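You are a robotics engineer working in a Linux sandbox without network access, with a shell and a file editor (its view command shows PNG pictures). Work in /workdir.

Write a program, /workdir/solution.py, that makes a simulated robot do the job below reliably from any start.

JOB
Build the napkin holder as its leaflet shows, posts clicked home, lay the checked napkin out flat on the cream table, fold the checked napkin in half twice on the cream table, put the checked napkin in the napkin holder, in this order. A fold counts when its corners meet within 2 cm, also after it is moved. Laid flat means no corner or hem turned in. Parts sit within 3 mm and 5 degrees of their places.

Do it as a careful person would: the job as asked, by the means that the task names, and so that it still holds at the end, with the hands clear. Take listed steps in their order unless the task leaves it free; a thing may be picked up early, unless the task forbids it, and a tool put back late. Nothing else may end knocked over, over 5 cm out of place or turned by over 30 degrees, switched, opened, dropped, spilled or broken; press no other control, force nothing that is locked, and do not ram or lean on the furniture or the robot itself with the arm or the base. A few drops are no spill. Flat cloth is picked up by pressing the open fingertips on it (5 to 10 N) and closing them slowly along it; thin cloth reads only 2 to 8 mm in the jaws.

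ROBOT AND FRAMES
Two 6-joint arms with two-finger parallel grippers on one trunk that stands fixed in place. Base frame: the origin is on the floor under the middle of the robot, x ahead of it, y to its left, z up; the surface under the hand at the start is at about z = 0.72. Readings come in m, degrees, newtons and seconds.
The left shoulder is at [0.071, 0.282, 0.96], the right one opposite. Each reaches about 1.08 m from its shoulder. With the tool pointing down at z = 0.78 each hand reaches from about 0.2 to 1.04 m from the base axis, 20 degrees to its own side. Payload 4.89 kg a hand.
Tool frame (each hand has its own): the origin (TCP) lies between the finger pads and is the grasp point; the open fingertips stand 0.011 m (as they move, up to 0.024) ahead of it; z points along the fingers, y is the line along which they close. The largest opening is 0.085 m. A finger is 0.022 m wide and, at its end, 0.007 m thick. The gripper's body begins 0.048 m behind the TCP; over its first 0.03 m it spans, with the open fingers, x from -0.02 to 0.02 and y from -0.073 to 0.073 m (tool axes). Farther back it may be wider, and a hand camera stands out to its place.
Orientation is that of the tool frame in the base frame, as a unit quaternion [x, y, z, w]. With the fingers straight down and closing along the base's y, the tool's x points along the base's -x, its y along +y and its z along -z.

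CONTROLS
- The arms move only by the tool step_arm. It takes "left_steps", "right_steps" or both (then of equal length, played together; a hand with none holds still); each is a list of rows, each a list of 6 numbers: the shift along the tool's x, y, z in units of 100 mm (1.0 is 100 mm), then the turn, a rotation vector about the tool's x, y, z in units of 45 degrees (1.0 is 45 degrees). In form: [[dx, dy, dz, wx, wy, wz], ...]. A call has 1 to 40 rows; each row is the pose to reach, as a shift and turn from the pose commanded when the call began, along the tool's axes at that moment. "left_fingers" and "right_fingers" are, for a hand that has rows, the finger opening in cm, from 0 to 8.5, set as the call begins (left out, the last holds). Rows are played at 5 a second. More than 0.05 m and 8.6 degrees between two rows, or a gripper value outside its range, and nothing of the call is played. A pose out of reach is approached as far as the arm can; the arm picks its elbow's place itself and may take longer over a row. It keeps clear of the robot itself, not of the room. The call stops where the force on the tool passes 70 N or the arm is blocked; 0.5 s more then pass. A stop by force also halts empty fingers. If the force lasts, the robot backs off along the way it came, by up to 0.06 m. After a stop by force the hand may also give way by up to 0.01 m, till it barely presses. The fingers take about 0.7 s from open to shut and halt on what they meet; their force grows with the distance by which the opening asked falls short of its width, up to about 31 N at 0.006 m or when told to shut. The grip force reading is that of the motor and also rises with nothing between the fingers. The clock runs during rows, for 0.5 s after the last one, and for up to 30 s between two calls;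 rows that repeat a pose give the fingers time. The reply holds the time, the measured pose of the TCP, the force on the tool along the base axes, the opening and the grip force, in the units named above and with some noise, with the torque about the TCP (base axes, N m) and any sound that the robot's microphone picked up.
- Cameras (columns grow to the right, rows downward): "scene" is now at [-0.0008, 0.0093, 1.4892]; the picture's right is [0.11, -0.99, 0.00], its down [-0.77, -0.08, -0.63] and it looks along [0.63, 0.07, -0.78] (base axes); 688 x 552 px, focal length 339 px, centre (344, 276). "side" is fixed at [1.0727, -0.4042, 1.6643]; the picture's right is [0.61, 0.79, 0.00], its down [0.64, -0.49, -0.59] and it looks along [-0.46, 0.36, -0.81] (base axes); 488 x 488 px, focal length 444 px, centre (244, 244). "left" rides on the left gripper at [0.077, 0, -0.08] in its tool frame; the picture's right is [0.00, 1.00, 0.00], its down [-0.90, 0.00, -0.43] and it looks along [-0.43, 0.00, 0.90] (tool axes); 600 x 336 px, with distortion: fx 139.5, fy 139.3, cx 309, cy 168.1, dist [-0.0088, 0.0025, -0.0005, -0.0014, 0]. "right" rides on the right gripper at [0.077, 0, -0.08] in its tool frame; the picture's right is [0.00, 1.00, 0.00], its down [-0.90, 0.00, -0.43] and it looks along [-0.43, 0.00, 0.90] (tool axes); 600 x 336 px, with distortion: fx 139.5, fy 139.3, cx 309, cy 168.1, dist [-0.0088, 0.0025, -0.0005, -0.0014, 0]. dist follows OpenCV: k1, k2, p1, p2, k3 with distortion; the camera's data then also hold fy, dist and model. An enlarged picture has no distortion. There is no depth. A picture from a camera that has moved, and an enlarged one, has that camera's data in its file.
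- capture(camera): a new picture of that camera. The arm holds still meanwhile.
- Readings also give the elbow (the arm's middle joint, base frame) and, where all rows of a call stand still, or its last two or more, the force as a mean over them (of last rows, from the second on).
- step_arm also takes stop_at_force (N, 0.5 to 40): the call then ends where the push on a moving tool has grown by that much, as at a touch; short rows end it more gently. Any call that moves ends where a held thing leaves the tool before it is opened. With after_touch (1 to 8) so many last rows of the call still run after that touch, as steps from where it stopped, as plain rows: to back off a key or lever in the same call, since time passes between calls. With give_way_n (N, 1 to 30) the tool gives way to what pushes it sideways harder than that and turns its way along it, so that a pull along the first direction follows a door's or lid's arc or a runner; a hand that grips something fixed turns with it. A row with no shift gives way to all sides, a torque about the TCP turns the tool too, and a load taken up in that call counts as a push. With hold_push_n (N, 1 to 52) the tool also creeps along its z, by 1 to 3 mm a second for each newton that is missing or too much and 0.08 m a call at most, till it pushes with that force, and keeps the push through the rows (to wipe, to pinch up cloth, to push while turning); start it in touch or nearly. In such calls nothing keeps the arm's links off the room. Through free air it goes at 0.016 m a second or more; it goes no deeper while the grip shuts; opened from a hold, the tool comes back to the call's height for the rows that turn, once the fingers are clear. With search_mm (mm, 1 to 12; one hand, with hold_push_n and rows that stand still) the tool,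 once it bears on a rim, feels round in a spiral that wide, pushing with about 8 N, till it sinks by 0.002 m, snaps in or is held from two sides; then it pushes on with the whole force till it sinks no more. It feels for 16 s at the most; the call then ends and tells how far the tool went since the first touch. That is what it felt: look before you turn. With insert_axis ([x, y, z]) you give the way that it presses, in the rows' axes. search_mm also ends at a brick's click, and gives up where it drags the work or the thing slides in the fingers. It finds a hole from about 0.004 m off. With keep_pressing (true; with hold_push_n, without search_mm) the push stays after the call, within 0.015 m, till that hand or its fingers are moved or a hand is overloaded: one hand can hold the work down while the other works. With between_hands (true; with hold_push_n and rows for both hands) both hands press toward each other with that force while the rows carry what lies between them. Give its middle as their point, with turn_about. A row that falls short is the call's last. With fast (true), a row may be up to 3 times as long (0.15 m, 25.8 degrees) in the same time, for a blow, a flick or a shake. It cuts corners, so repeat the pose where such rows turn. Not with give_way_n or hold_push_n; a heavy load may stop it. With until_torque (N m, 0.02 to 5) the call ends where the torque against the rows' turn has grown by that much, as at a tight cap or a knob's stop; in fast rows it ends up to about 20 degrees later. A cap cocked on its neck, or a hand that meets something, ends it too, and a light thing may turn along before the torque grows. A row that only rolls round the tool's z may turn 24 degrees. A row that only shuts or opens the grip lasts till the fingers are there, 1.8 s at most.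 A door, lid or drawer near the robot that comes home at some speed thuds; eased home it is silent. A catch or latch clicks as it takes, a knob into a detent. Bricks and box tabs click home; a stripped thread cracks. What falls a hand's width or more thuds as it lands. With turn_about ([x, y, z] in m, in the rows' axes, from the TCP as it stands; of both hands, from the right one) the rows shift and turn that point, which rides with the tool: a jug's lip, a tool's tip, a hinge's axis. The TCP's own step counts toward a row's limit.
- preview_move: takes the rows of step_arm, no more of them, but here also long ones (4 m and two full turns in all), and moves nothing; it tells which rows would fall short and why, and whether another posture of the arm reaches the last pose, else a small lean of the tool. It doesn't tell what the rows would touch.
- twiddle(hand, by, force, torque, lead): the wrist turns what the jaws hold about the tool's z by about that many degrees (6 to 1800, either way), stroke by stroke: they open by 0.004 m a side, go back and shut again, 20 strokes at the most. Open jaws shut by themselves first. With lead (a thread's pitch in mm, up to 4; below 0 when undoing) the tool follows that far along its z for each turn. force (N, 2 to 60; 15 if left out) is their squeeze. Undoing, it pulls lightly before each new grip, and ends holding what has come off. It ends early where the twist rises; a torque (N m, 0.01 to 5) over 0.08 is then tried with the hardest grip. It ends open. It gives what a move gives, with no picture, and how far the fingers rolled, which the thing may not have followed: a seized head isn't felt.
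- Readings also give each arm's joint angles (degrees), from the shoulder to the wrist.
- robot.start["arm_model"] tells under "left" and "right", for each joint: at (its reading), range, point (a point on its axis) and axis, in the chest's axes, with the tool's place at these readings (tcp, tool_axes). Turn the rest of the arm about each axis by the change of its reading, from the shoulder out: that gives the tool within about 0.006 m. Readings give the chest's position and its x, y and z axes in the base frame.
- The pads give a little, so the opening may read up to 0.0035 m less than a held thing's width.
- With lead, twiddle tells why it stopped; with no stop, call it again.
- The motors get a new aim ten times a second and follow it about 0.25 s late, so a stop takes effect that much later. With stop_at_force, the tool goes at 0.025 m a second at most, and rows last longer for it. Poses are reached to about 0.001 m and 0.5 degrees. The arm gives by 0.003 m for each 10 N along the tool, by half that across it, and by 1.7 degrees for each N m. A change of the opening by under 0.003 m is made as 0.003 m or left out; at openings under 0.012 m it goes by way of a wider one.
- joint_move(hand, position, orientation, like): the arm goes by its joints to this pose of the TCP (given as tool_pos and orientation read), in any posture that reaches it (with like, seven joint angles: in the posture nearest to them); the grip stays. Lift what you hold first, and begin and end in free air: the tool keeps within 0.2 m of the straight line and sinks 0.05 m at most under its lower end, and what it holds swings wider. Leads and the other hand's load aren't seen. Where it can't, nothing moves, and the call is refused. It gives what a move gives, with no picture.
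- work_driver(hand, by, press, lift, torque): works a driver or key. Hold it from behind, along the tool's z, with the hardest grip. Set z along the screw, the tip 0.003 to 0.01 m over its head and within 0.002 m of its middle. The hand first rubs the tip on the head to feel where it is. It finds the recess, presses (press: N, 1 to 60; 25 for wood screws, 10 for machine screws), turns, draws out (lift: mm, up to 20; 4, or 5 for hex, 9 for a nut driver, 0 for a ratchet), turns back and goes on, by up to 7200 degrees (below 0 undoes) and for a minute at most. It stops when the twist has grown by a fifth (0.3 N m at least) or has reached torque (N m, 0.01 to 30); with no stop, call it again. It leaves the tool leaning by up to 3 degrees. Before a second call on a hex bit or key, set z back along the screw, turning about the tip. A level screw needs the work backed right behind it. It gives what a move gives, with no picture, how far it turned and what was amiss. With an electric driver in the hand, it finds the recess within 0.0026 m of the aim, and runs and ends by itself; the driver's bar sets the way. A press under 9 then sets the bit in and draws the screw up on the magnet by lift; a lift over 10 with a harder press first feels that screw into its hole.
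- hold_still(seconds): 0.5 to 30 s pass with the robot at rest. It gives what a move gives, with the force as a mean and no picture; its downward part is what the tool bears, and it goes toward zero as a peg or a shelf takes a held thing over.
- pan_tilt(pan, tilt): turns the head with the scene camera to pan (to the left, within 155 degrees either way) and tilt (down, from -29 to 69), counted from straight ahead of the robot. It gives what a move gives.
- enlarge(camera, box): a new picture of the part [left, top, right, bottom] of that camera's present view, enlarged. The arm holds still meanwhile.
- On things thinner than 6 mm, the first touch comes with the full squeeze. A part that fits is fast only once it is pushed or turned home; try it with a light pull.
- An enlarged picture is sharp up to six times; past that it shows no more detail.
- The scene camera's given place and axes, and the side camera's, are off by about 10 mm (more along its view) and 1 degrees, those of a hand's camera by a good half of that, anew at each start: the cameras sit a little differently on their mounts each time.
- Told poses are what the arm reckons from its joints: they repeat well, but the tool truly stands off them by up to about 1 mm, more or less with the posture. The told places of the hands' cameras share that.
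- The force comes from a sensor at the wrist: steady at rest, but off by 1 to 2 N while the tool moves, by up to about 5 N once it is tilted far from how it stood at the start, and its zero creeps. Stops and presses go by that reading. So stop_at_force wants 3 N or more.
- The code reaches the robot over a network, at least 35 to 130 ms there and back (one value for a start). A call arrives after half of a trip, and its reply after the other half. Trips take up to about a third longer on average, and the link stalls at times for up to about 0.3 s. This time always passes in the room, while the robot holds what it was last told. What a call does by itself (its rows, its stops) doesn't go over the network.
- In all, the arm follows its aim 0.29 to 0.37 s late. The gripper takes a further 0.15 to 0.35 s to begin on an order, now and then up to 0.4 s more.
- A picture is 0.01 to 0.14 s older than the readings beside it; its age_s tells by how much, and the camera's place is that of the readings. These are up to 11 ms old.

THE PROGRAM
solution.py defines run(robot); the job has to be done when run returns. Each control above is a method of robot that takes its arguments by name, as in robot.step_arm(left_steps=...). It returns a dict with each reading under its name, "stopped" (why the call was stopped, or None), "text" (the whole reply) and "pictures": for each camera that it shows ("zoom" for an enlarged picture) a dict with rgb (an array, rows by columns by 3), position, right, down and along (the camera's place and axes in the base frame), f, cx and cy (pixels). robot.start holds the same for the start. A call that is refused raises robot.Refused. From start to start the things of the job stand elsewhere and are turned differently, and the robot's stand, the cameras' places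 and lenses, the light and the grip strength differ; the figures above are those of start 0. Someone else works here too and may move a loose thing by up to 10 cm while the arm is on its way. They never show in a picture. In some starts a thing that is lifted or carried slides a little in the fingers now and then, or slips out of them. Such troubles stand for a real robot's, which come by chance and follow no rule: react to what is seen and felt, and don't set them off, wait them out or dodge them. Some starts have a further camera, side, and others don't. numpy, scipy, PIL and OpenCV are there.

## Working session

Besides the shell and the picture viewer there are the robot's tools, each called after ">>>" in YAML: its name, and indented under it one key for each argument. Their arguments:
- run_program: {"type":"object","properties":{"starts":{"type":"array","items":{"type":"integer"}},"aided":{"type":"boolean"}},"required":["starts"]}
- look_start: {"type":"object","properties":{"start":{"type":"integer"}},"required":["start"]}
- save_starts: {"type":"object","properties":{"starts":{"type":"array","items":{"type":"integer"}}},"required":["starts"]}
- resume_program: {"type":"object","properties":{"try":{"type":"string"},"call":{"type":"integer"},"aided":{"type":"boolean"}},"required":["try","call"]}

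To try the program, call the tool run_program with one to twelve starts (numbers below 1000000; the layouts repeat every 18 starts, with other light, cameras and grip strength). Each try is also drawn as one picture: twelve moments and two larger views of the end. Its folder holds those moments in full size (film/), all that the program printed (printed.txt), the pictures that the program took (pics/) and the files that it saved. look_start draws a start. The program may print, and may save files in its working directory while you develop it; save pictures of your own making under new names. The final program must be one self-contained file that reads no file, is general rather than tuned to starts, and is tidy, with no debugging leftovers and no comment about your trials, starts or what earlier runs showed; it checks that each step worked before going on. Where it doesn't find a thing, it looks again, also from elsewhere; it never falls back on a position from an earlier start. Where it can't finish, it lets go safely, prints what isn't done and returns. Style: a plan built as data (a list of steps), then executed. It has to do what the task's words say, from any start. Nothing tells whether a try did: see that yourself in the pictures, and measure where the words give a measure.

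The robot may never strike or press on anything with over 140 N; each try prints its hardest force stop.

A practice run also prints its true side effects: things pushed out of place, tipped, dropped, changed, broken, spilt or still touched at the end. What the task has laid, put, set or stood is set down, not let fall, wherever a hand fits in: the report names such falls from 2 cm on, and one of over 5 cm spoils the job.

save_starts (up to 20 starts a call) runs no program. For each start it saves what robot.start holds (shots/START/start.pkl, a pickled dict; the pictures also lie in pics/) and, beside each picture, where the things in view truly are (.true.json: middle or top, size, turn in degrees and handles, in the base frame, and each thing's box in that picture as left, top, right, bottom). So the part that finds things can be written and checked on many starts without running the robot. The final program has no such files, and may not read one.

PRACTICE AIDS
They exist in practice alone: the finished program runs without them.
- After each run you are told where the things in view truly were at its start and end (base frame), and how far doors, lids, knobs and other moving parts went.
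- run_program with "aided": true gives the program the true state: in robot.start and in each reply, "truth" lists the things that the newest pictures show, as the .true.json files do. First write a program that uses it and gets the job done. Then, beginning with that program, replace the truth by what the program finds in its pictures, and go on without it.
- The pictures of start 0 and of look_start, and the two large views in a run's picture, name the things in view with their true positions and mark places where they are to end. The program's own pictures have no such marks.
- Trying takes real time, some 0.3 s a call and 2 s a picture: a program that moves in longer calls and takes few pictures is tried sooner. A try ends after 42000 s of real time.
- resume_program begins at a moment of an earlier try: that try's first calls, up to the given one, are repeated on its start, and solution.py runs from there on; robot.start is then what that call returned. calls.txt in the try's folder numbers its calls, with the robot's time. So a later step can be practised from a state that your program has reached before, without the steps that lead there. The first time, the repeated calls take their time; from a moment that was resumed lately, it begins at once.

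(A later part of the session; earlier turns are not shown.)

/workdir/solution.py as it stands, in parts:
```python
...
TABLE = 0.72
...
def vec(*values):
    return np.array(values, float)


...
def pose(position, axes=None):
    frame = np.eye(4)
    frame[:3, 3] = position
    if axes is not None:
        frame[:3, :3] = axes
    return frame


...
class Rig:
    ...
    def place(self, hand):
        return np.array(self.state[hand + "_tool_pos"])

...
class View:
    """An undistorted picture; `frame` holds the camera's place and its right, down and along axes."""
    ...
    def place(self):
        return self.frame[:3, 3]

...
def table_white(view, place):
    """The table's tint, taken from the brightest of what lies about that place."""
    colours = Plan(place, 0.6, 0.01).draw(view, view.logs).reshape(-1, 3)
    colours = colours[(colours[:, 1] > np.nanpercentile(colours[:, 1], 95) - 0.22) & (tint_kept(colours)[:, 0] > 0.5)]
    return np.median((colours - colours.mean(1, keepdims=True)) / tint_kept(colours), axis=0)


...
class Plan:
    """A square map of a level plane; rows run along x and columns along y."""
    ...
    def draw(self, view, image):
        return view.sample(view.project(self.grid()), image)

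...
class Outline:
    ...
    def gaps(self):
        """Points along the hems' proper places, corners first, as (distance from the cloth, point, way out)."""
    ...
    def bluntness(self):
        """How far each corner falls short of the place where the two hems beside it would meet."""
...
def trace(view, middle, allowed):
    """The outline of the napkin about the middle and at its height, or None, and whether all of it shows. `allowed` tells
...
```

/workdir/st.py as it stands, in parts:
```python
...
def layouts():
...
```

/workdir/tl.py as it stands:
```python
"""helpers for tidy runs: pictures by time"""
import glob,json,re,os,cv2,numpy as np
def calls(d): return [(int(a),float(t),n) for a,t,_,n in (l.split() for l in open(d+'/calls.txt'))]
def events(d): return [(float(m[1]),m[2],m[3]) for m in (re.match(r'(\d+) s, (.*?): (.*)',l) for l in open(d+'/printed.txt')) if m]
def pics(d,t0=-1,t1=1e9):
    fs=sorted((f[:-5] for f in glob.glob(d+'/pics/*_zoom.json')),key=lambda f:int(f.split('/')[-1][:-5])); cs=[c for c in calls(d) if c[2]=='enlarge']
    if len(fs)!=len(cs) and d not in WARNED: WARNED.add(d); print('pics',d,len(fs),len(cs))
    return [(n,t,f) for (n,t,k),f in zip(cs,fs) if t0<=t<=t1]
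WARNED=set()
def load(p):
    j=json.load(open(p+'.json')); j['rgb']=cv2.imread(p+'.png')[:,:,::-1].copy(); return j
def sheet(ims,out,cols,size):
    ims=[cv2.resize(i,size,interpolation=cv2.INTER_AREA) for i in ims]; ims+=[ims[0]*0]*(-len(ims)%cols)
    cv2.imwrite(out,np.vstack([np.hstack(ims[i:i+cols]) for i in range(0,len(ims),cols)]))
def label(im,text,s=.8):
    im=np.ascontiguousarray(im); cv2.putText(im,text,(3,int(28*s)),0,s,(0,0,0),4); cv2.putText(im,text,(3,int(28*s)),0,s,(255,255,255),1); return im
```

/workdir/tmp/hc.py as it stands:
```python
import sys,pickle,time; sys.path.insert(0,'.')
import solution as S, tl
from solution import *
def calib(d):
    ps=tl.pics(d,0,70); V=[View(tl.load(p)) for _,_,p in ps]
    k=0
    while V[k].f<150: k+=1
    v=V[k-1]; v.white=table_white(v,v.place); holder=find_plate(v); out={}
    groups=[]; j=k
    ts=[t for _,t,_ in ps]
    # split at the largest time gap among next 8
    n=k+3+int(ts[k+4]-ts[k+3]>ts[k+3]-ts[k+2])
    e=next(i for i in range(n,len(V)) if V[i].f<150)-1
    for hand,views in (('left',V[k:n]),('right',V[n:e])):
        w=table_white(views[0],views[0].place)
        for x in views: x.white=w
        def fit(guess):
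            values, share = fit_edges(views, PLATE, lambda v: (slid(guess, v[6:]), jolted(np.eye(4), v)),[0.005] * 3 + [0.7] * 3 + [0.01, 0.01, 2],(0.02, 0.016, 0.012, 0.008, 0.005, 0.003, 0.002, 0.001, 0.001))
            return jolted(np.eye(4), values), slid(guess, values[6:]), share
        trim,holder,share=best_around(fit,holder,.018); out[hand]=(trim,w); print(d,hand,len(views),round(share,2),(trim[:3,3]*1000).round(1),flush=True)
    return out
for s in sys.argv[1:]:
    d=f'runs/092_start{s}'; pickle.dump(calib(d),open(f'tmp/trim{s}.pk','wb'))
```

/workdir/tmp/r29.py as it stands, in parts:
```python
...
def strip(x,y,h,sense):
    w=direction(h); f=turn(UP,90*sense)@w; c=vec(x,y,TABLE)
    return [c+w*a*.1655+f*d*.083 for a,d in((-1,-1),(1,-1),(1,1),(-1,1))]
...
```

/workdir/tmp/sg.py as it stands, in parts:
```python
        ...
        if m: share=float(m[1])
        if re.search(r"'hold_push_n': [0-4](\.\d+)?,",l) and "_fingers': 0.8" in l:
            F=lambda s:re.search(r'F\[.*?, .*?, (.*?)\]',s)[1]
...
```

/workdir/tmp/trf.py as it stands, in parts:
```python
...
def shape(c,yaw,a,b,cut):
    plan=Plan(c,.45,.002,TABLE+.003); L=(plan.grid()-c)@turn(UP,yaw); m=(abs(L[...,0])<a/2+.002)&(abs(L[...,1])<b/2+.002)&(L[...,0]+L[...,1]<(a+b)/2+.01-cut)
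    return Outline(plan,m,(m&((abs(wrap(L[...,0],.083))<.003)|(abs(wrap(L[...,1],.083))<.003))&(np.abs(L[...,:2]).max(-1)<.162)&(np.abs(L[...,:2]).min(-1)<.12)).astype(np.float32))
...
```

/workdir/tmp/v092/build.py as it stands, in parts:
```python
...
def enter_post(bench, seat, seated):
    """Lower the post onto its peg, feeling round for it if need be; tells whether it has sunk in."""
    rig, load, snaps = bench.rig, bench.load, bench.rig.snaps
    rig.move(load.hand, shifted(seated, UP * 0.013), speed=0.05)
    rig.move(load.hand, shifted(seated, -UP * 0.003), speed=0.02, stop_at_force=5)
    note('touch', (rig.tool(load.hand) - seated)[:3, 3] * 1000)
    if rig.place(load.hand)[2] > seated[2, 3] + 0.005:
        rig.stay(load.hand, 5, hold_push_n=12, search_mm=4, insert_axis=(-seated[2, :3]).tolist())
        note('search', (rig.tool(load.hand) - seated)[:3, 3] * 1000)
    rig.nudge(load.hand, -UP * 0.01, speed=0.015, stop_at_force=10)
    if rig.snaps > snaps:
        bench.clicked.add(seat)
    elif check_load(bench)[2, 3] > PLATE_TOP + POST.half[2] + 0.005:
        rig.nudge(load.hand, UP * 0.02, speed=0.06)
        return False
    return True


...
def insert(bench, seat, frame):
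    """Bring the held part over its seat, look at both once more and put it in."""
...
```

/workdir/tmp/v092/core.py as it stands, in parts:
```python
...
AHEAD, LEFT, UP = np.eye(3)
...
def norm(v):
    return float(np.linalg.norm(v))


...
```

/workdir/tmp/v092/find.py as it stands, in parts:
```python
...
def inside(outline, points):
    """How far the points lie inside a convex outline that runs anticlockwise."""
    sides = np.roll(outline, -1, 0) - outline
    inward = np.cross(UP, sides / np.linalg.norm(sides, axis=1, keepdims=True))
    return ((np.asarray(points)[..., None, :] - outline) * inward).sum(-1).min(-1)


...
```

```bash
cd /workdir; cat tmp/sc.py; cat tmp/sc2.py; sed -n '/def outline/,/^$/p' src/find.py src/fit.py; cat st.py | head -60; cat runs/092_start171/printed.txt | sed -n 10,70p | cut -c1-130
```

```text
import sys,glob,pickle,re,cv2,numpy as np
sys.path.insert(0,'/workdir')
import importlib.util
sp=importlib.util.spec_from_file_location('S','/workdir/solution.py'); S=importlib.util.module_from_spec(sp); sp.loader.exec_module(S)
from scipy import ndimage
globals().update({k:v for k,v in vars(S).items() if not k.startswith('__')})
def mk(f):
    d=pickle.load(open(f,'rb'))[0]; v=View.__new__(View); vars(v).update(d); v.logs=np.log(cv2.GaussianBlur(v.rgb.astype(np.float32),(0,0),.7)+12); return v
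def cases():
    for f in sorted(glob.glob('runs/091*/t*_end0.pkl')):
        m=pickle.load(open(f[:-1],'rb')); c=m['corners']
        yield f[14:23],mk(f),mk(f.replace('end0','end1')),m['tip'],unit(sum(m['hems'])),1000*max(norm(a-b) for a in c for b in c),1000*max(norm((a-b)[:2]) for a in c for b in c)
    for d in sorted(glob.glob('runs/077_start*')):
        for l in open(d+'/log.txt'):
            if 'RESULT' in l:
                w=l.split(); n=int(w[2]); st=pickle.load(open(max(f for f in glob.glob(d+'/d*_state.pk') if int(f[-12:-9])<n),'rb'))
                c=np.array(st['truth']['own_corners']); H=st['holder']; o=np.sign((c.mean(0)-st['middle'])@H[:3,:2]); out=unit(H[:3,:2]@o)
                yield d[-3:]+f'/{n}',mk(f'{d}/d{n-1:03d}_corner.pkl'),mk(f'{d}/d{n:03d}_corner.pkl'),at_height(c[(c@out).argmax()],.735),out,float(w[8]),float(w[10])
def corner_rim(view, tip):
    plan = Plan(tip, 0.05, 0.0003, PLATE_TOP + 0.002)
    red, green, blue = (ndimage.gaussian_filter(np.nan_to_num(plan.draw(view, colour)), 1) for colour in untinted(view))
    tint, brink = blue - red, green - ndimage.gaussian_filter(green, 4)
    dyed = ndimage.binary_opening(tint > 0.5, iterations=3)
    plate = (abs(ndimage.distance_transform_edt(~dyed) * plan.cell - 0.02) < 0.012) & (tint > 0) & (blue < np.median(blue[dyed]) - 0.5)
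    pale = (blue > np.percentile(blue[plate], 80) + 0.15) | (brink > 0.012 + 3 * np.median(abs(brink[plate])))
    wood = ndimage.binary_dilation(tint < -0.15, iterations=4)
    cloth = ndimage.binary_opening(((tint > np.median(tint[plate]) + 0.13) | pale) & ~wood, np.ones((2,2)))
    labels, _ = ndimage.label(ndimage.binary_opening(ndimage.binary_fill_holes(ndimage.binary_closing(cloth, np.ones((5,5)))), iterations=3))
    cloth = labels == np.bincount(labels[dyed]).argmax()
    rim = plan.places(max(cv2.findContours(cloth.astype(np.uint8), cv2.RETR_EXTERNAL, cv2.CHAIN_APPROX_NONE)[0], key=len)[:, 0, ::-1])
    return plan, ndimage.gaussian_filter1d(rim, 1.5, axis=0, mode='wrap')
def jutting(rim, tip, out):
    before, after = rim - np.roll(rim, 9, 0), np.roll(rim, -9, 0) - rim
    bend = np.degrees(np.arctan2(np.cross(before, after)[:, 2], (before * after).sum(1)))
    return rim[(bend > 34) & (bend == ndimage.maximum_filter1d(bend, 13)) & (np.linalg.norm(rim - tip, axis=1) < 0.035) & ((before - after) @ out > 0.55*np.linalg.norm(before-after,axis=1))]
def spread(view,tip,out):
    c=jutting(corner_rim(view,tip)[1],tip,out); ray=unit(tip-view.place)
    return max((norm(np.cross(a-b,ray)) for a in c for b in c),default=0)
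if __name__=='__main__':
    ims=[]
    for name,top,slant,tip,out,true,xy in cases():
        view=slant if 's' in sys.argv else top
        plan,rim=corner_rim(view,tip); c=jutting(rim,tip,out); s=max((norm(a-b) for a in c for b in c),default=0)
        im=np.ascontiguousarray((255*(np.nan_to_num(plan.draw(view,view.rgb.astype(np.float32)))/255)**.7).astype(np.uint8)[...,::-1])
        for p in plan.cells(rim)[::3]: im[int(p[0]),int(p[1])]=(0,255,0)
        for p in plan.cells(c): cv2.circle(im,(int(p[1]),int(p[0])),4,(0,0,255),1)
        im=np.ascontiguousarray(im[55:-55,55:-55])
        r=((corner_rim(slant,tip)[1]@out).max()-(corner_rim(top,tip)[1]@out).max())*(slant.place-tip)[2]/((tip-slant.place)@out)
        cv2.putText(im,f'{name} {true:.0f}/{xy:.0f} e{1000*s:.0f} r{1000*r:.0f}',(2,12),0,.42,(0,255,255),1); ims.append(im)
        print(name,f'true {true:.0f} xy {xy:.0f} est {1000*s:.0f} {1000*spread(top,tip,out):.0f} sl {1000*spread(slant,tip,out):.0f} rise {1000*r:.0f} h {1000*np.hypot(s,r):.1f}')
    ims+=[ims[0]*0]*(-len(ims)%7); cv2.imwrite('tmp/k.png',np.vstack([np.hstack(ims[i:i+7]) for i in range(0,len(ims),7)]))
import sys; sys.path.insert(0,'tmp')
from sc import *
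for name,top,slant,tip,out,true,xy in cases():
    a,r,s=S.stagger(top,tip,out),S.rise(top,slant,tip,out),S.stagger(slant,tip,out); print(name,round(true),[round(1000*x) for x in (a,r,s)],round(1000*max(np.hypot(a,1.4*r),s),1))
ims=[cv2.resize(i[30:-30,30:-30],(230,230),interpolation=cv2.INTER_AREA) for i in S.STEPS[::2]]; cv2.imwrite('tmp/k.png',np.vstack([np.hstack(ims[i:i+8]) for i in range(0,len(ims),8)]))
    def outline(self, mask, smoothing):
        """The places in turn round the mask's largest patch."""
        contours, _ = cv2.findContours(mask.astype(np.uint8), cv2.RETR_EXTERNAL, cv2.CHAIN_APPROX_NONE)
        return ndimage.gaussian_filter1d(self.places(max(contours, key=len)[:, 0, ::-1]), smoothing, axis=0, mode="wrap")

"recorded state -> bench"
import sys; sys.path.insert(0,'/workdir')
import ds,types,time,pickle,cv2,glob
from ds import *
G=load('core','eye','fit','find','outline','bench','build','hands','room','flat','fold'); G['variant']=lambda n,o:o[0]; G['note']=lambda *a:None; ds.g.update(G); globals().update(G)
S0=pickle.load(open('/workdir/shots/0/start.pkl','rb'))
def bench_of(s):
    if isinstance(s,str): s=pickle.load(open(s,'rb'))
    b=Bench(types.SimpleNamespace(start=S0))
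    b.table,b.holder,b.spot,b.trail=s['table'],s['holder'],s['spot'],s['trail']; b.back,b.back_end=s['back']; b.fitted={k:(POST if k[0]=='post' else SLAT) for k in SEATS}
    b.hems=s.get('more',{}).get('hems',[])
    return b
def layouts():
    "one bench per layout"
    out={s%18:bench_of(sorted(glob.glob(f'/workdir/runs/062_start{s}/d*_state.pk'))[0]) for s in range(84,96)}
    for f in sorted(glob.glob('/workdir/runs/0[6-9]*_start*/'),reverse=True):
        k=int(f.split('start')[1].split('/')[0].split('_')[0])%18; p=sorted(glob.glob(f+'d*_state.pk'))
        if k not in out and p:
            try: out[k]=bench_of(p[0])
            except Exception: pass
    return dict(sorted(out.items()))
def synth(c,yaw,a=.331,b=.331):
    plan=Plan(c,.45,.002,TABLE+.003); L=(plan.grid()-c)@turn(UP,yaw); m=(abs(L[...,0])<a/2+.002)&(abs(L[...,1])<b/2+.002)
    return Outline(plan,m,(m&((abs(wrap(L[...,0],.083))<.003)|(abs(wrap(L[...,1],.083))<.003))&(np.abs(L[...,:2]).max(-1)<.162)&(np.abs(L[...,:2]).min(-1)<.12)).astype(np.float32))
511 s, find room for the napkin: done
557 s, slide the holder aside: done
727 s, spreading the napkin: the fingers did not catch the cloth as they should
771 s, spreading the napkin: the fingers did not catch the cloth as they should
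1500 s, spreading the napkin: the cloth has slipped from the fingers
1652 s, spreading the napkin: the fingers did not catch the cloth as they should
2024 s, lay the napkin out flat: done
2098 s, fold the napkin in half: done
2132 s, bring the holder near: done
2178 s, fold the napkin in half again: done
2180 s, check that its corners meet: the napkin's corners may lie 19 mm apart
2222 s, slide the holder aside: done
2360 s, spreading the napkin: the fingers did not catch the cloth as they should
2542 s, spreading the napkin: the fingers did not catch the cloth as they should
2730 s, spreading the napkin: the fingers did not catch the cloth as they should
2898 s, spreading the napkin: the fingers did not catch the cloth as they should
3156 s, spreading the napkin: the fingers did not catch the cloth as they should
3197 s, spreading the napkin: the fingers did not catch the cloth as they should
3301 s, spreading the napkin: the fingers did not catch the cloth as they should
3340 s, spreading the napkin: the fingers did not catch the cloth as they should
3383 s, spreading the napkin: the fingers did not catch the cloth as they should
4016 s, lay the napkin out flat: the napkin does not come flat
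4183 s, spreading the napkin: the fingers met something hard while they shut
4843 s, spreading the napkin: the fingers did not catch the cloth as they should
4885 s, spreading the napkin: the fingers did not catch the cloth as they should
4927 s, spreading the napkin: the fingers did not catch the cloth as they should
4958 s, spreading the napkin: the fingers met something hard while they shut
5110 s, spreading the napkin: the fingers did not catch the cloth as they should
5190 s, spreading the napkin: the fingers met something hard while they shut
5222 s, spreading the napkin: the fingers met something hard while they shut
5255 s, spreading the napkin: the fingers met something hard while they shut
5287 s, spreading the napkin: the fingers met something hard while they shut
5319 s, spreading the napkin: the fingers met something hard while they shut
5492 s, spreading the napkin: the fingers did not catch the cloth as they should
5532 s, spreading the napkin: the fingers did not catch the cloth as they should
5576 s, spreading the napkin: the fingers did not catch the cloth as they should
5950 s, spreading the napkin: the fingers did not catch the cloth as they should
5960 s, lay the napkin out flat: the napkin does not come flat
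Not done: lay the napkin out flat; fold the napkin in half; bring the holder near; fold the napkin in half again; check that its c
```

```bash
cd /workdir; cat > tmp/sp.py <<'E'
import sys; sys.path.insert(0,'.')
from st import *
import re
L=layouts(); R=[]
for f in glob.glob('runs/0[6-9]*/log.txt'):
    s=int(f.split('start')[1].split('/')[0].split('_')[0]); b=L.get(s%18)
    if b is None: continue
    for l in open(f):
        if l[0]!='#': continue
        hard=re.search(r'stopped in row \d+ \((\w+) hand\): the force on the tool (?!changed)',l)
        pin='hold_push' in l and "_fingers': 0.8" in l
        if not(hard or pin): continue
        for h,p in re.findall(r'\| (\w) \[(.*?)\]',l):
            p=np.array(p.split(','),float); r=norm((p-b.rig.arms['left' if h=='l' else 'right'].root)[:2]); e=float(inside(b.table,p[None])[0])
            hit=bool(hard) and hard[1][0]==h
            if hit: print(f[5:17],l.split()[0],h,p,'r %.3f edge %.3f'%(r,e),l[l.index('stopped in'):][:200].strip())
            if pin: R.append((r,e,p[0],hit))
R=np.array(R); print(len(R))
for k,n,bins in ((0,'r',[0,.25,.27,.29,.31,.33,.36,.4,1.2]),(1,'edge',[-1,.02,.03,.04,.05,.06,.08,.1,1]),(2,'x',[0,.28,.3,.32,.34,.36,.4,1.2])): print(n,bins,np.histogram(R[:,k],bins)[0],np.histogram(R[R[:,3]>0,k],bins)[0])
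for k,b in L.items(): print(k,b.spot[:2].round(2),'near edge %.2f'%(b.spot[0]-inside(b.table,(b.spot-AHEAD*.2)[None])[0]-.2), end=' | ')
E
time python3 tmp/sp.py; grep -B4 -A2 "so far: 1,.*stopped in" runs/063_start99/log.txt | cut -c1-300 | head -8;  grep -B2 "so far: 2,.*stopped in" runs/063_start99/log.txt | cut -c1-300 | head -3
```

```text
060_start81/ #462 l [0.2885 0.1907 0.7455] r 0.324 edge 0.054 stopped in row 1 (left hand): the force on the tool passed its limit at 147 N (the readings are from after the stop); the commanded pose is now the measured one
060_start81/ #463 l [0.2888 0.1904 0.7443] r 0.324 edge 0.054 stopped in row 1 (left hand): the force on the tool passed its limit at 83 N (the readings are from after the stop); the commanded pose is now the measured one
063_start99/ #931 r [ 0.2882 -0.1043  0.7455] r 0.390 edge 0.054 stopped in row 4 (right hand): the force on the tool passed its limit at 89 N (the readings are from after the stop); the commanded pose is now the measured one
063_start99/ #949 r [ 0.2825 -0.1016  0.7454] r 0.388 edge 0.048 stopped in row 4 (right hand): the force on the tool passed its limit at 73 N (the readings are from after the stop); the commanded pose is now the measured one
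064_start115 #667 r [ 0.3346 -0.4289  0.8002] r 0.275 edge 0.150 stopped in row 11 (right hand): the force on the tool passed its limit at 70 N (the readings are from after the stop); the commanded pose is now the measured one
2880
r [0, 0.25, 0.27, 0.29, 0.31, 0.33, 0.36, 0.4, 1.2] [   1    0    0    0    1    7   11 2860] [0 0 0 0 1 0 0 0]
edge [-1, 0.02, 0.03, 0.04, 0.05, 0.06, 0.08, 0.1, 1] [   5    9   19   17   39   82  156 2553] [0 0 0 0 1 0 0 0]
x [0, 0.28, 0.3, 0.32, 0.34, 0.36, 0.4, 1.2] [   2    4    5   12   10   27 2820] [0 1 0 0 0 0 0]
0 [0.64 0.06] near edge 0.44 | 1 [0.73 0.03] near edge 0.53 | 2 [0.77 0.03] near edge 0.59 | 3 [0.64 0.04] near edge 0.44 | 4 [0.63 0.05] near edge 0.33 | 5 [0.68 0.02] near edge 0.48 | 6 [0.63 0.06] near edge 0.38 | 7 [0.55 0.12] near edge 0.18 | 8 [0.64 0.05] near edge 0.43 | 9 [0.48 0.07] near edge 0.23 | 10 [0.77 0.01] near edge 0.59 | 11 [0.76 0.02] near edge 0.58 | 12 [0.73 0.03] near edge 0.53 | 13 [0.81 0.03] near edge 0.63 | 14 [ 0.57 -0.02] near edge 0.32 | 15 [0.76 0.02] near edge 0.59 | 16 [0.64 0.16] near edge 0.28 | 17 [0.68 0.03] near edge 0.48 | #927 t=2014.8 real=5102 step_arm {'right_steps': 12, 'right_fingers': 1.4000000000000001} | r [0.2887, -0.225, 0.8839] F[-2.6, -1.4, -0.8] o=0.014 g=0.0 
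#928 t=2016.7 real=5104 step_arm {'left_steps': 5, 'right_steps': 5} | l [0.2998, 0.1335, 0.8442] F[-1.2, 2.0, 0.1] o=0.0137 g=0.1 | r [0.2882, -0.1049, 0.8441] F[-2.6, -0.4, -1.3] o=0.014 g=0.1 
#929 t=2018.2 real=5105 step_arm {'left_steps': 4, 'right_steps': 4} | l [0.2991, 0.1331, 0.7689] F[-1.6, 2.1, 0.4] o=0.0137 g=0.2 | r [0.2878, -0.105, 0.769] F[-2.6, -1.1, -0.7] o=0.014 g=0.2 
#930 t=2019.8 real=5108 step_arm {'stop_at_force': 6, 'left_steps': 5, 'right_steps': 5} | l [0.298, 0.1339, 0.7461] F[-1.6, 1.9, 0.2] o=0.0137 g=0.1 | r [0.2879, -0.1046, 0.7467] F[-2.2, -0.5, -0.9] o=0.014 g=0.1 
#931 t=2021.2 real=5115 step_arm {'hold_push_n': 6, 'left_steps': 4, 'right_steps': 4} | l [0.2977, 0.1338, 0.745] F[-1.2, 1.3, 1.1] o=0.0137 g=0.0 | r [0.2882, -0.1043, 0.7455] F[-2.3, -0.4, -0.2] o=0.014 g=0.0 stops so far: 1, the hardest at 89 N / stopped in row 4 (right hand): the force on the t
#932 t=2024.3 real=5126 step_arm {'hold_push_n': 6, 'left_steps': 12, 'left_fingers': 8.4, 'right_steps': 12, 'right_fingers': 8.4} | l [0.2761, 0.1596, 0.7309] F[-0.1, -2.0, 5.3] o=0.0852 g=1.8 | r [0.2669, -0.1293, 0.7316] F[-1.1, 3.3, 4.4] o=0.0848 g=3.5 stops so far: 1, the hardest at 89 N
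#933 t=2025.6 real=5129 step_arm {'left_steps': 3, 'right_steps': 3} | l [0.2754, 0.1605, 0.7886] F[-1.5, 1.7, -0.3] o=0.0848 g=0.0 | r [0.2655, -0.1304, 0.7893] F[-2.8, -0.5, -1.9] o=0.0836 g=0.0 stops so far: 1, the hardest at 89 N
#947 t=2058.0 real=5169 step_arm {'right_steps': 4} | r [0.2813, -0.1007, 0.7695] F[-2.9, -0.5, -0.9] o=0.0137 g=0.1 stops so far: 1, the hardest at 89 N
#948 t=2060.6 real=5175 step_arm {'stop_at_force': 6, 'right_steps': 5} | r [0.282, -0.1018, 0.7454] F[-2.2, -0.9, -1.0] o=0.0137 g=0.1 stops so far: 1, the hardest at 89 N
#949 t=2062.5 real=5183 step_arm {'hold_push_n': 6, 'right_steps': 4} | r [0.2825, -0.1016, 0.7454] F[-2.2, -0.7, -0.9] o=0.0137 g=0.0 stops so far: 2, the hardest at 89 N / stopped in row 4 (right hand): the force on the tool passed its limit at 73 N (the readings are from after the stop); the comm
real	0m0.748s
user	0m0.781s
sys	0m0.119s
```

```bash
cd /workdir; python3 tmp/hc.py 171 176 >/dev/null; cat > tmp/fl.py <<'E'
import sys,pickle,time; sys.path.insert(0,'.')
import tl, json
from solution import *
for s in sys.argv[1:]:
    d=f'runs/092_start{s}'; T=pickle.load(open(f'tmp/trim{s}.pk','rb')); ev=tl.events(d); out=[]
    spans=[]; t0=None
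    for t,n,r in ev:
        if n.startswith('slide the holder'): t0=t
        if n.startswith('lay the'): spans.append((t0,t)); t0=t
    P=tl.pics(d)
    for k,(a,b) in enumerate(spans):
        for n,t,p in P:
            if not a+.6<t<=b+.6: continue
            j=json.load(open(p+'.json'))
            if j['position'][2]<1.05: continue
            j=tl.load(p); v=View(j); w=table_white(v,v.place); h=min(T,key=lambda h:norm(np.diff(T[h][1]-w))); v=View(j,*T[h]); v.fingers=[(None,pose(v.place,np.diag([0,0,-1.])))]
            ray=v.frame[:3,:3]@np.r_[(vec(*v.rgb.shape[1::-1])/2-v.centre)/v.f,1]; c=v.place+ray*(TABLE-v.place[2])/ray[2]
            nap,whole=trace(v,c,lambda p:np.ones(p.shape[:-1],bool))
            if nap is None: continue
            im=np.nan_to_num(Plan(nap.middle,.24,.0016,TABLE+.003).draw(v,v.rgb.astype(np.float32))).clip(0,255).astype(np.uint8)[...,::-1]
            r=dict(k=k,n=n,t=t,share=nap.share,im=im,mid=nap.middle)
            if nap.share>.86:
                tips=[x.place for x in nap.tips()]; r.update(gap=max(g for g,_,_ in nap.gaps()),blunt=nap.bluntness(),side=min(norm(tips[k]-tips[k-1]) for k in range(4)),flat=nap.flat)
            out.append(r)
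    pickle.dump(out,open(f'tmp/fl{s}.pk','wb'))
    for k,(a,b) in enumerate(spans): print(s,round(b-a),' '.join('%d'%(100*r['share'])+'F'*bool(r.get('flat')) for r in out if r['k']==k),flush=True)
E
export OMP_NUM_THREADS=1 OPENBLAS_NUM_THREADS=1; time (timeout 200 python3 tmp/fl.py 168 169 170 171 173 174 > tmp/a.txt & timeout 200 python3 tmp/fl.py 172 175 176 177 178 179 > tmp/b.txt; wait); cat tmp/a.txt tmp/b.txt
```

```text
168 1095 21 38 44 76 78 95 99 99 45 46 46 46 77 80 91 97 98 98 80 81 79 98 99 99F
168 517 27 27 47 50 72 92 96 97 96F 97 99F
168 1153 27 51 44 84 92 92 98F 98 97F 78 77 99 99 100 100 101 84 85 78 95 95 94 97 99F
168 334 27 58 54 91 95 96 97F 97
169 312 19 50 50 49 89 98 99F
169 2841 27 49 50 80 91 90 80 91 96 96 97 96 76 75 99 96 97 92 96 96 74 72 37 31 38 38 66 49 49 66 36 39 39 59 35 43 44 87 76 89 75 85 93 93 77 77 92 94 98 99 97 99 100 100 74
169 779 78 80 95 99 100 100 98 100 100 99 80 81 90 97 99 101 100F 97 101 100
169 1542 27 43 48 67 70 94 97 99 99 99 56 56 44 45 49 84 86 87 61 57 47 85 88 94 94 94 79 79 89 92 96 97 100F
170 398 19 39 48 48 49 82 98 100
170 916 47 46 44 49 50 29 35 49 48 47 48 47 45 46 74 91 94 97 99 100 94 96 100F
170 2134 27 27 31 25 32 31 28 30 30 33 32 30 36 35 34 34 28 37 35 34 77 78 92 91 88 63 42 40 43 41 42 43 90 99F 92 87 96 97 99 98 93 79 79 76 35 25 34
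170 688 46 46 71 74 92 96 97 99F 99 97 97 77 77 99F 100F
170 381 26 25 42 45 45 44 80 96 99F
171 1467 16 41 39 45 44 43 72 76 84 88 92 97 97 79 80 98 101 101 98 101 101 51 50 40 49 48 82 95 99 99 95 99F
171 1794 26 36 35 33 34 33 36 33 34 33 33 33 33 33 33 33 33 32 32 32 34 32 35 47 42 42 42 46 46 46 48 43 45 84 92 95 96 91 87 38 33 41 51
171 1944 52 52 44 19 18 36 42 66 85 92 88 93 92 61 33 35 35 36 37 24 23 25 27 30 31 32 31 30 30 30 24 25 26 35 40 41 41 44 68 84 86 44 45 58 46
173 612 24 47 45 45 45 82 88 97 99 101 99F 102 100F 100F
173 795 26 28 26 38 53 53 52 50 51 50 41 41 40 39 88 82 96 98 99F
173 1057 27 27 52 46 44 44 45 78 94 96 99 98 98 99 99 100F 99 94 79 80 76 100F 100F
173 620 26 27 58 45 45 86 94 96 97 98 96 99 101 100 101F 103F
174 276 24 44 48 46 94 98F
172 653 17 45 35 28 29 32 49 47 47 71 84 97 102 104F
172 614 28 53 49 48 48 49 49 48 94 85 102F 104 103 105F
172 1140 28 28 39 37 27 30 28 29 34 24 34 33 29 47 52 50 102 103 102 106 99 104 104 84 85 81 105 105F
172 841 49 51 48 52 49 31 41 42 39 44 41 62 51 48 50 85 88 103 103 105 104F
172 400 27 67 49 49 48 86 83 104 105 106F
172 885 27 46 43 23 25 24 24 33 31 38 46 46 44 44 78 80 101 103 106F 105 106 104 97 103 107F
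175 839 16 28 32 26 28 31 49 53 50 76 78 91 91 93 94 94 90 97 100
175 424 26 25 45 48 45 74 74 97 99F
175 771 29 29 27 29 33 41 46 43 45 77 77 98 98 89 96 99 100 100F
175 428 26 58 44 40 79 83 82 96 99F
175 464 26 26 31 49 50 43 44 79 76 96 99 100F
175 1879 26 37 30 34 33 31 33 26 38 40 35 33 38 33 34 35 31 37 27 29 37 37 36 24 24 37 43 42 42 41 44 43 43 43 45 69 44 43 86 87
176 354 22 33 35 48 77 79 99 99F
176 704 27 27 27 17 17 35 36 36 32 45 48 47 46 47 45 78 88 96 100F
176 384 26 59 47 46 92 93 95 98 98F
176 896 27 27 27 26 27 35 25 32 47 46 45 35 47 50 49 81 83 94 96 97 99F
176 260 27 52 48 93 99F
176 507 26 49 49 47 43 43 44 88 86 97 97F
176 496 26 26 31 33 32 26 27 30 32 50 47 94 96F 97F
176 699 44 45 48 50 49 27 22 33 45 46 45 77 78 91 97 98F 99
177 1807 24 36 27 32 32 34 31 41 45 44 36 36 35 34 91 93 94 90 49 34 38 38 25 29 43 41 77 87 90 79 81 72 92 98 100 100 101F 99F
177 425 25 27 20 43 50 46 78 80 95 99 99F
178 644 20 43 47 47 75 89 92 90 93 77 98 100F
178 769 27 25 39 43 42 41 78 95 99 99 99 97 97 80 81 98 100F
179 642 16 29 40 48 48 94 96 97F 99F 100 84 82 99 100F 100F
179 1445 27 27 47 43 43 76 85 89 94 98 99 98 97 96 98 98 100F 96 72 72 66 50 49 49 47 46 74 78 92 97 99
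179 1993 26 38 26 22 26 25 36 31 44 46 74 67 94 97 97 96 92 90 68 54 59 58 37 38 23 19 21 21 28 24 31 23 27 27 25 26 26 28 32 30 32 33 32 29
179 1163 31 32 29 25 31 29 24 27 35 37 32 31 30 31 31 34 27 27 37 36 33 36
real	1m55.572s
user	3m21.321s
sys	0m6.224s
```

```bash
cd /workdir; cat > tmp/fs.py <<'E'
import sys,pickle; sys.path.insert(0,'.')
import tl
ims=[]
for a in sys.argv[2:]:
    s,k,i,j=map(int,a.split(',')); R=[r for r in pickle.load(open(f'tmp/fl{s}.pk','rb')) if r['k']==k][i:j]
    ims+=[tl.label(r['im'].copy(),f"{s}@{r['t']:.0f} {100*r['share']:.0f}"+(f" g{1000*r['gap']:.0f} b{1000*r['blunt'].max():.0f}" if 'gap' in r else ''),.65) for r in R]
tl.sheet(ims,sys.argv[1],8,(240,240))
E
python3 tmp/fs.py tmp/k1.png 170,2,0,21 171,1,0,24 172,2,0,11;  python3 tmp/fs.py tmp/k2.png 175,5,0,24 179,2,22,44 179,3,0,18
```

```text
(no output)
```

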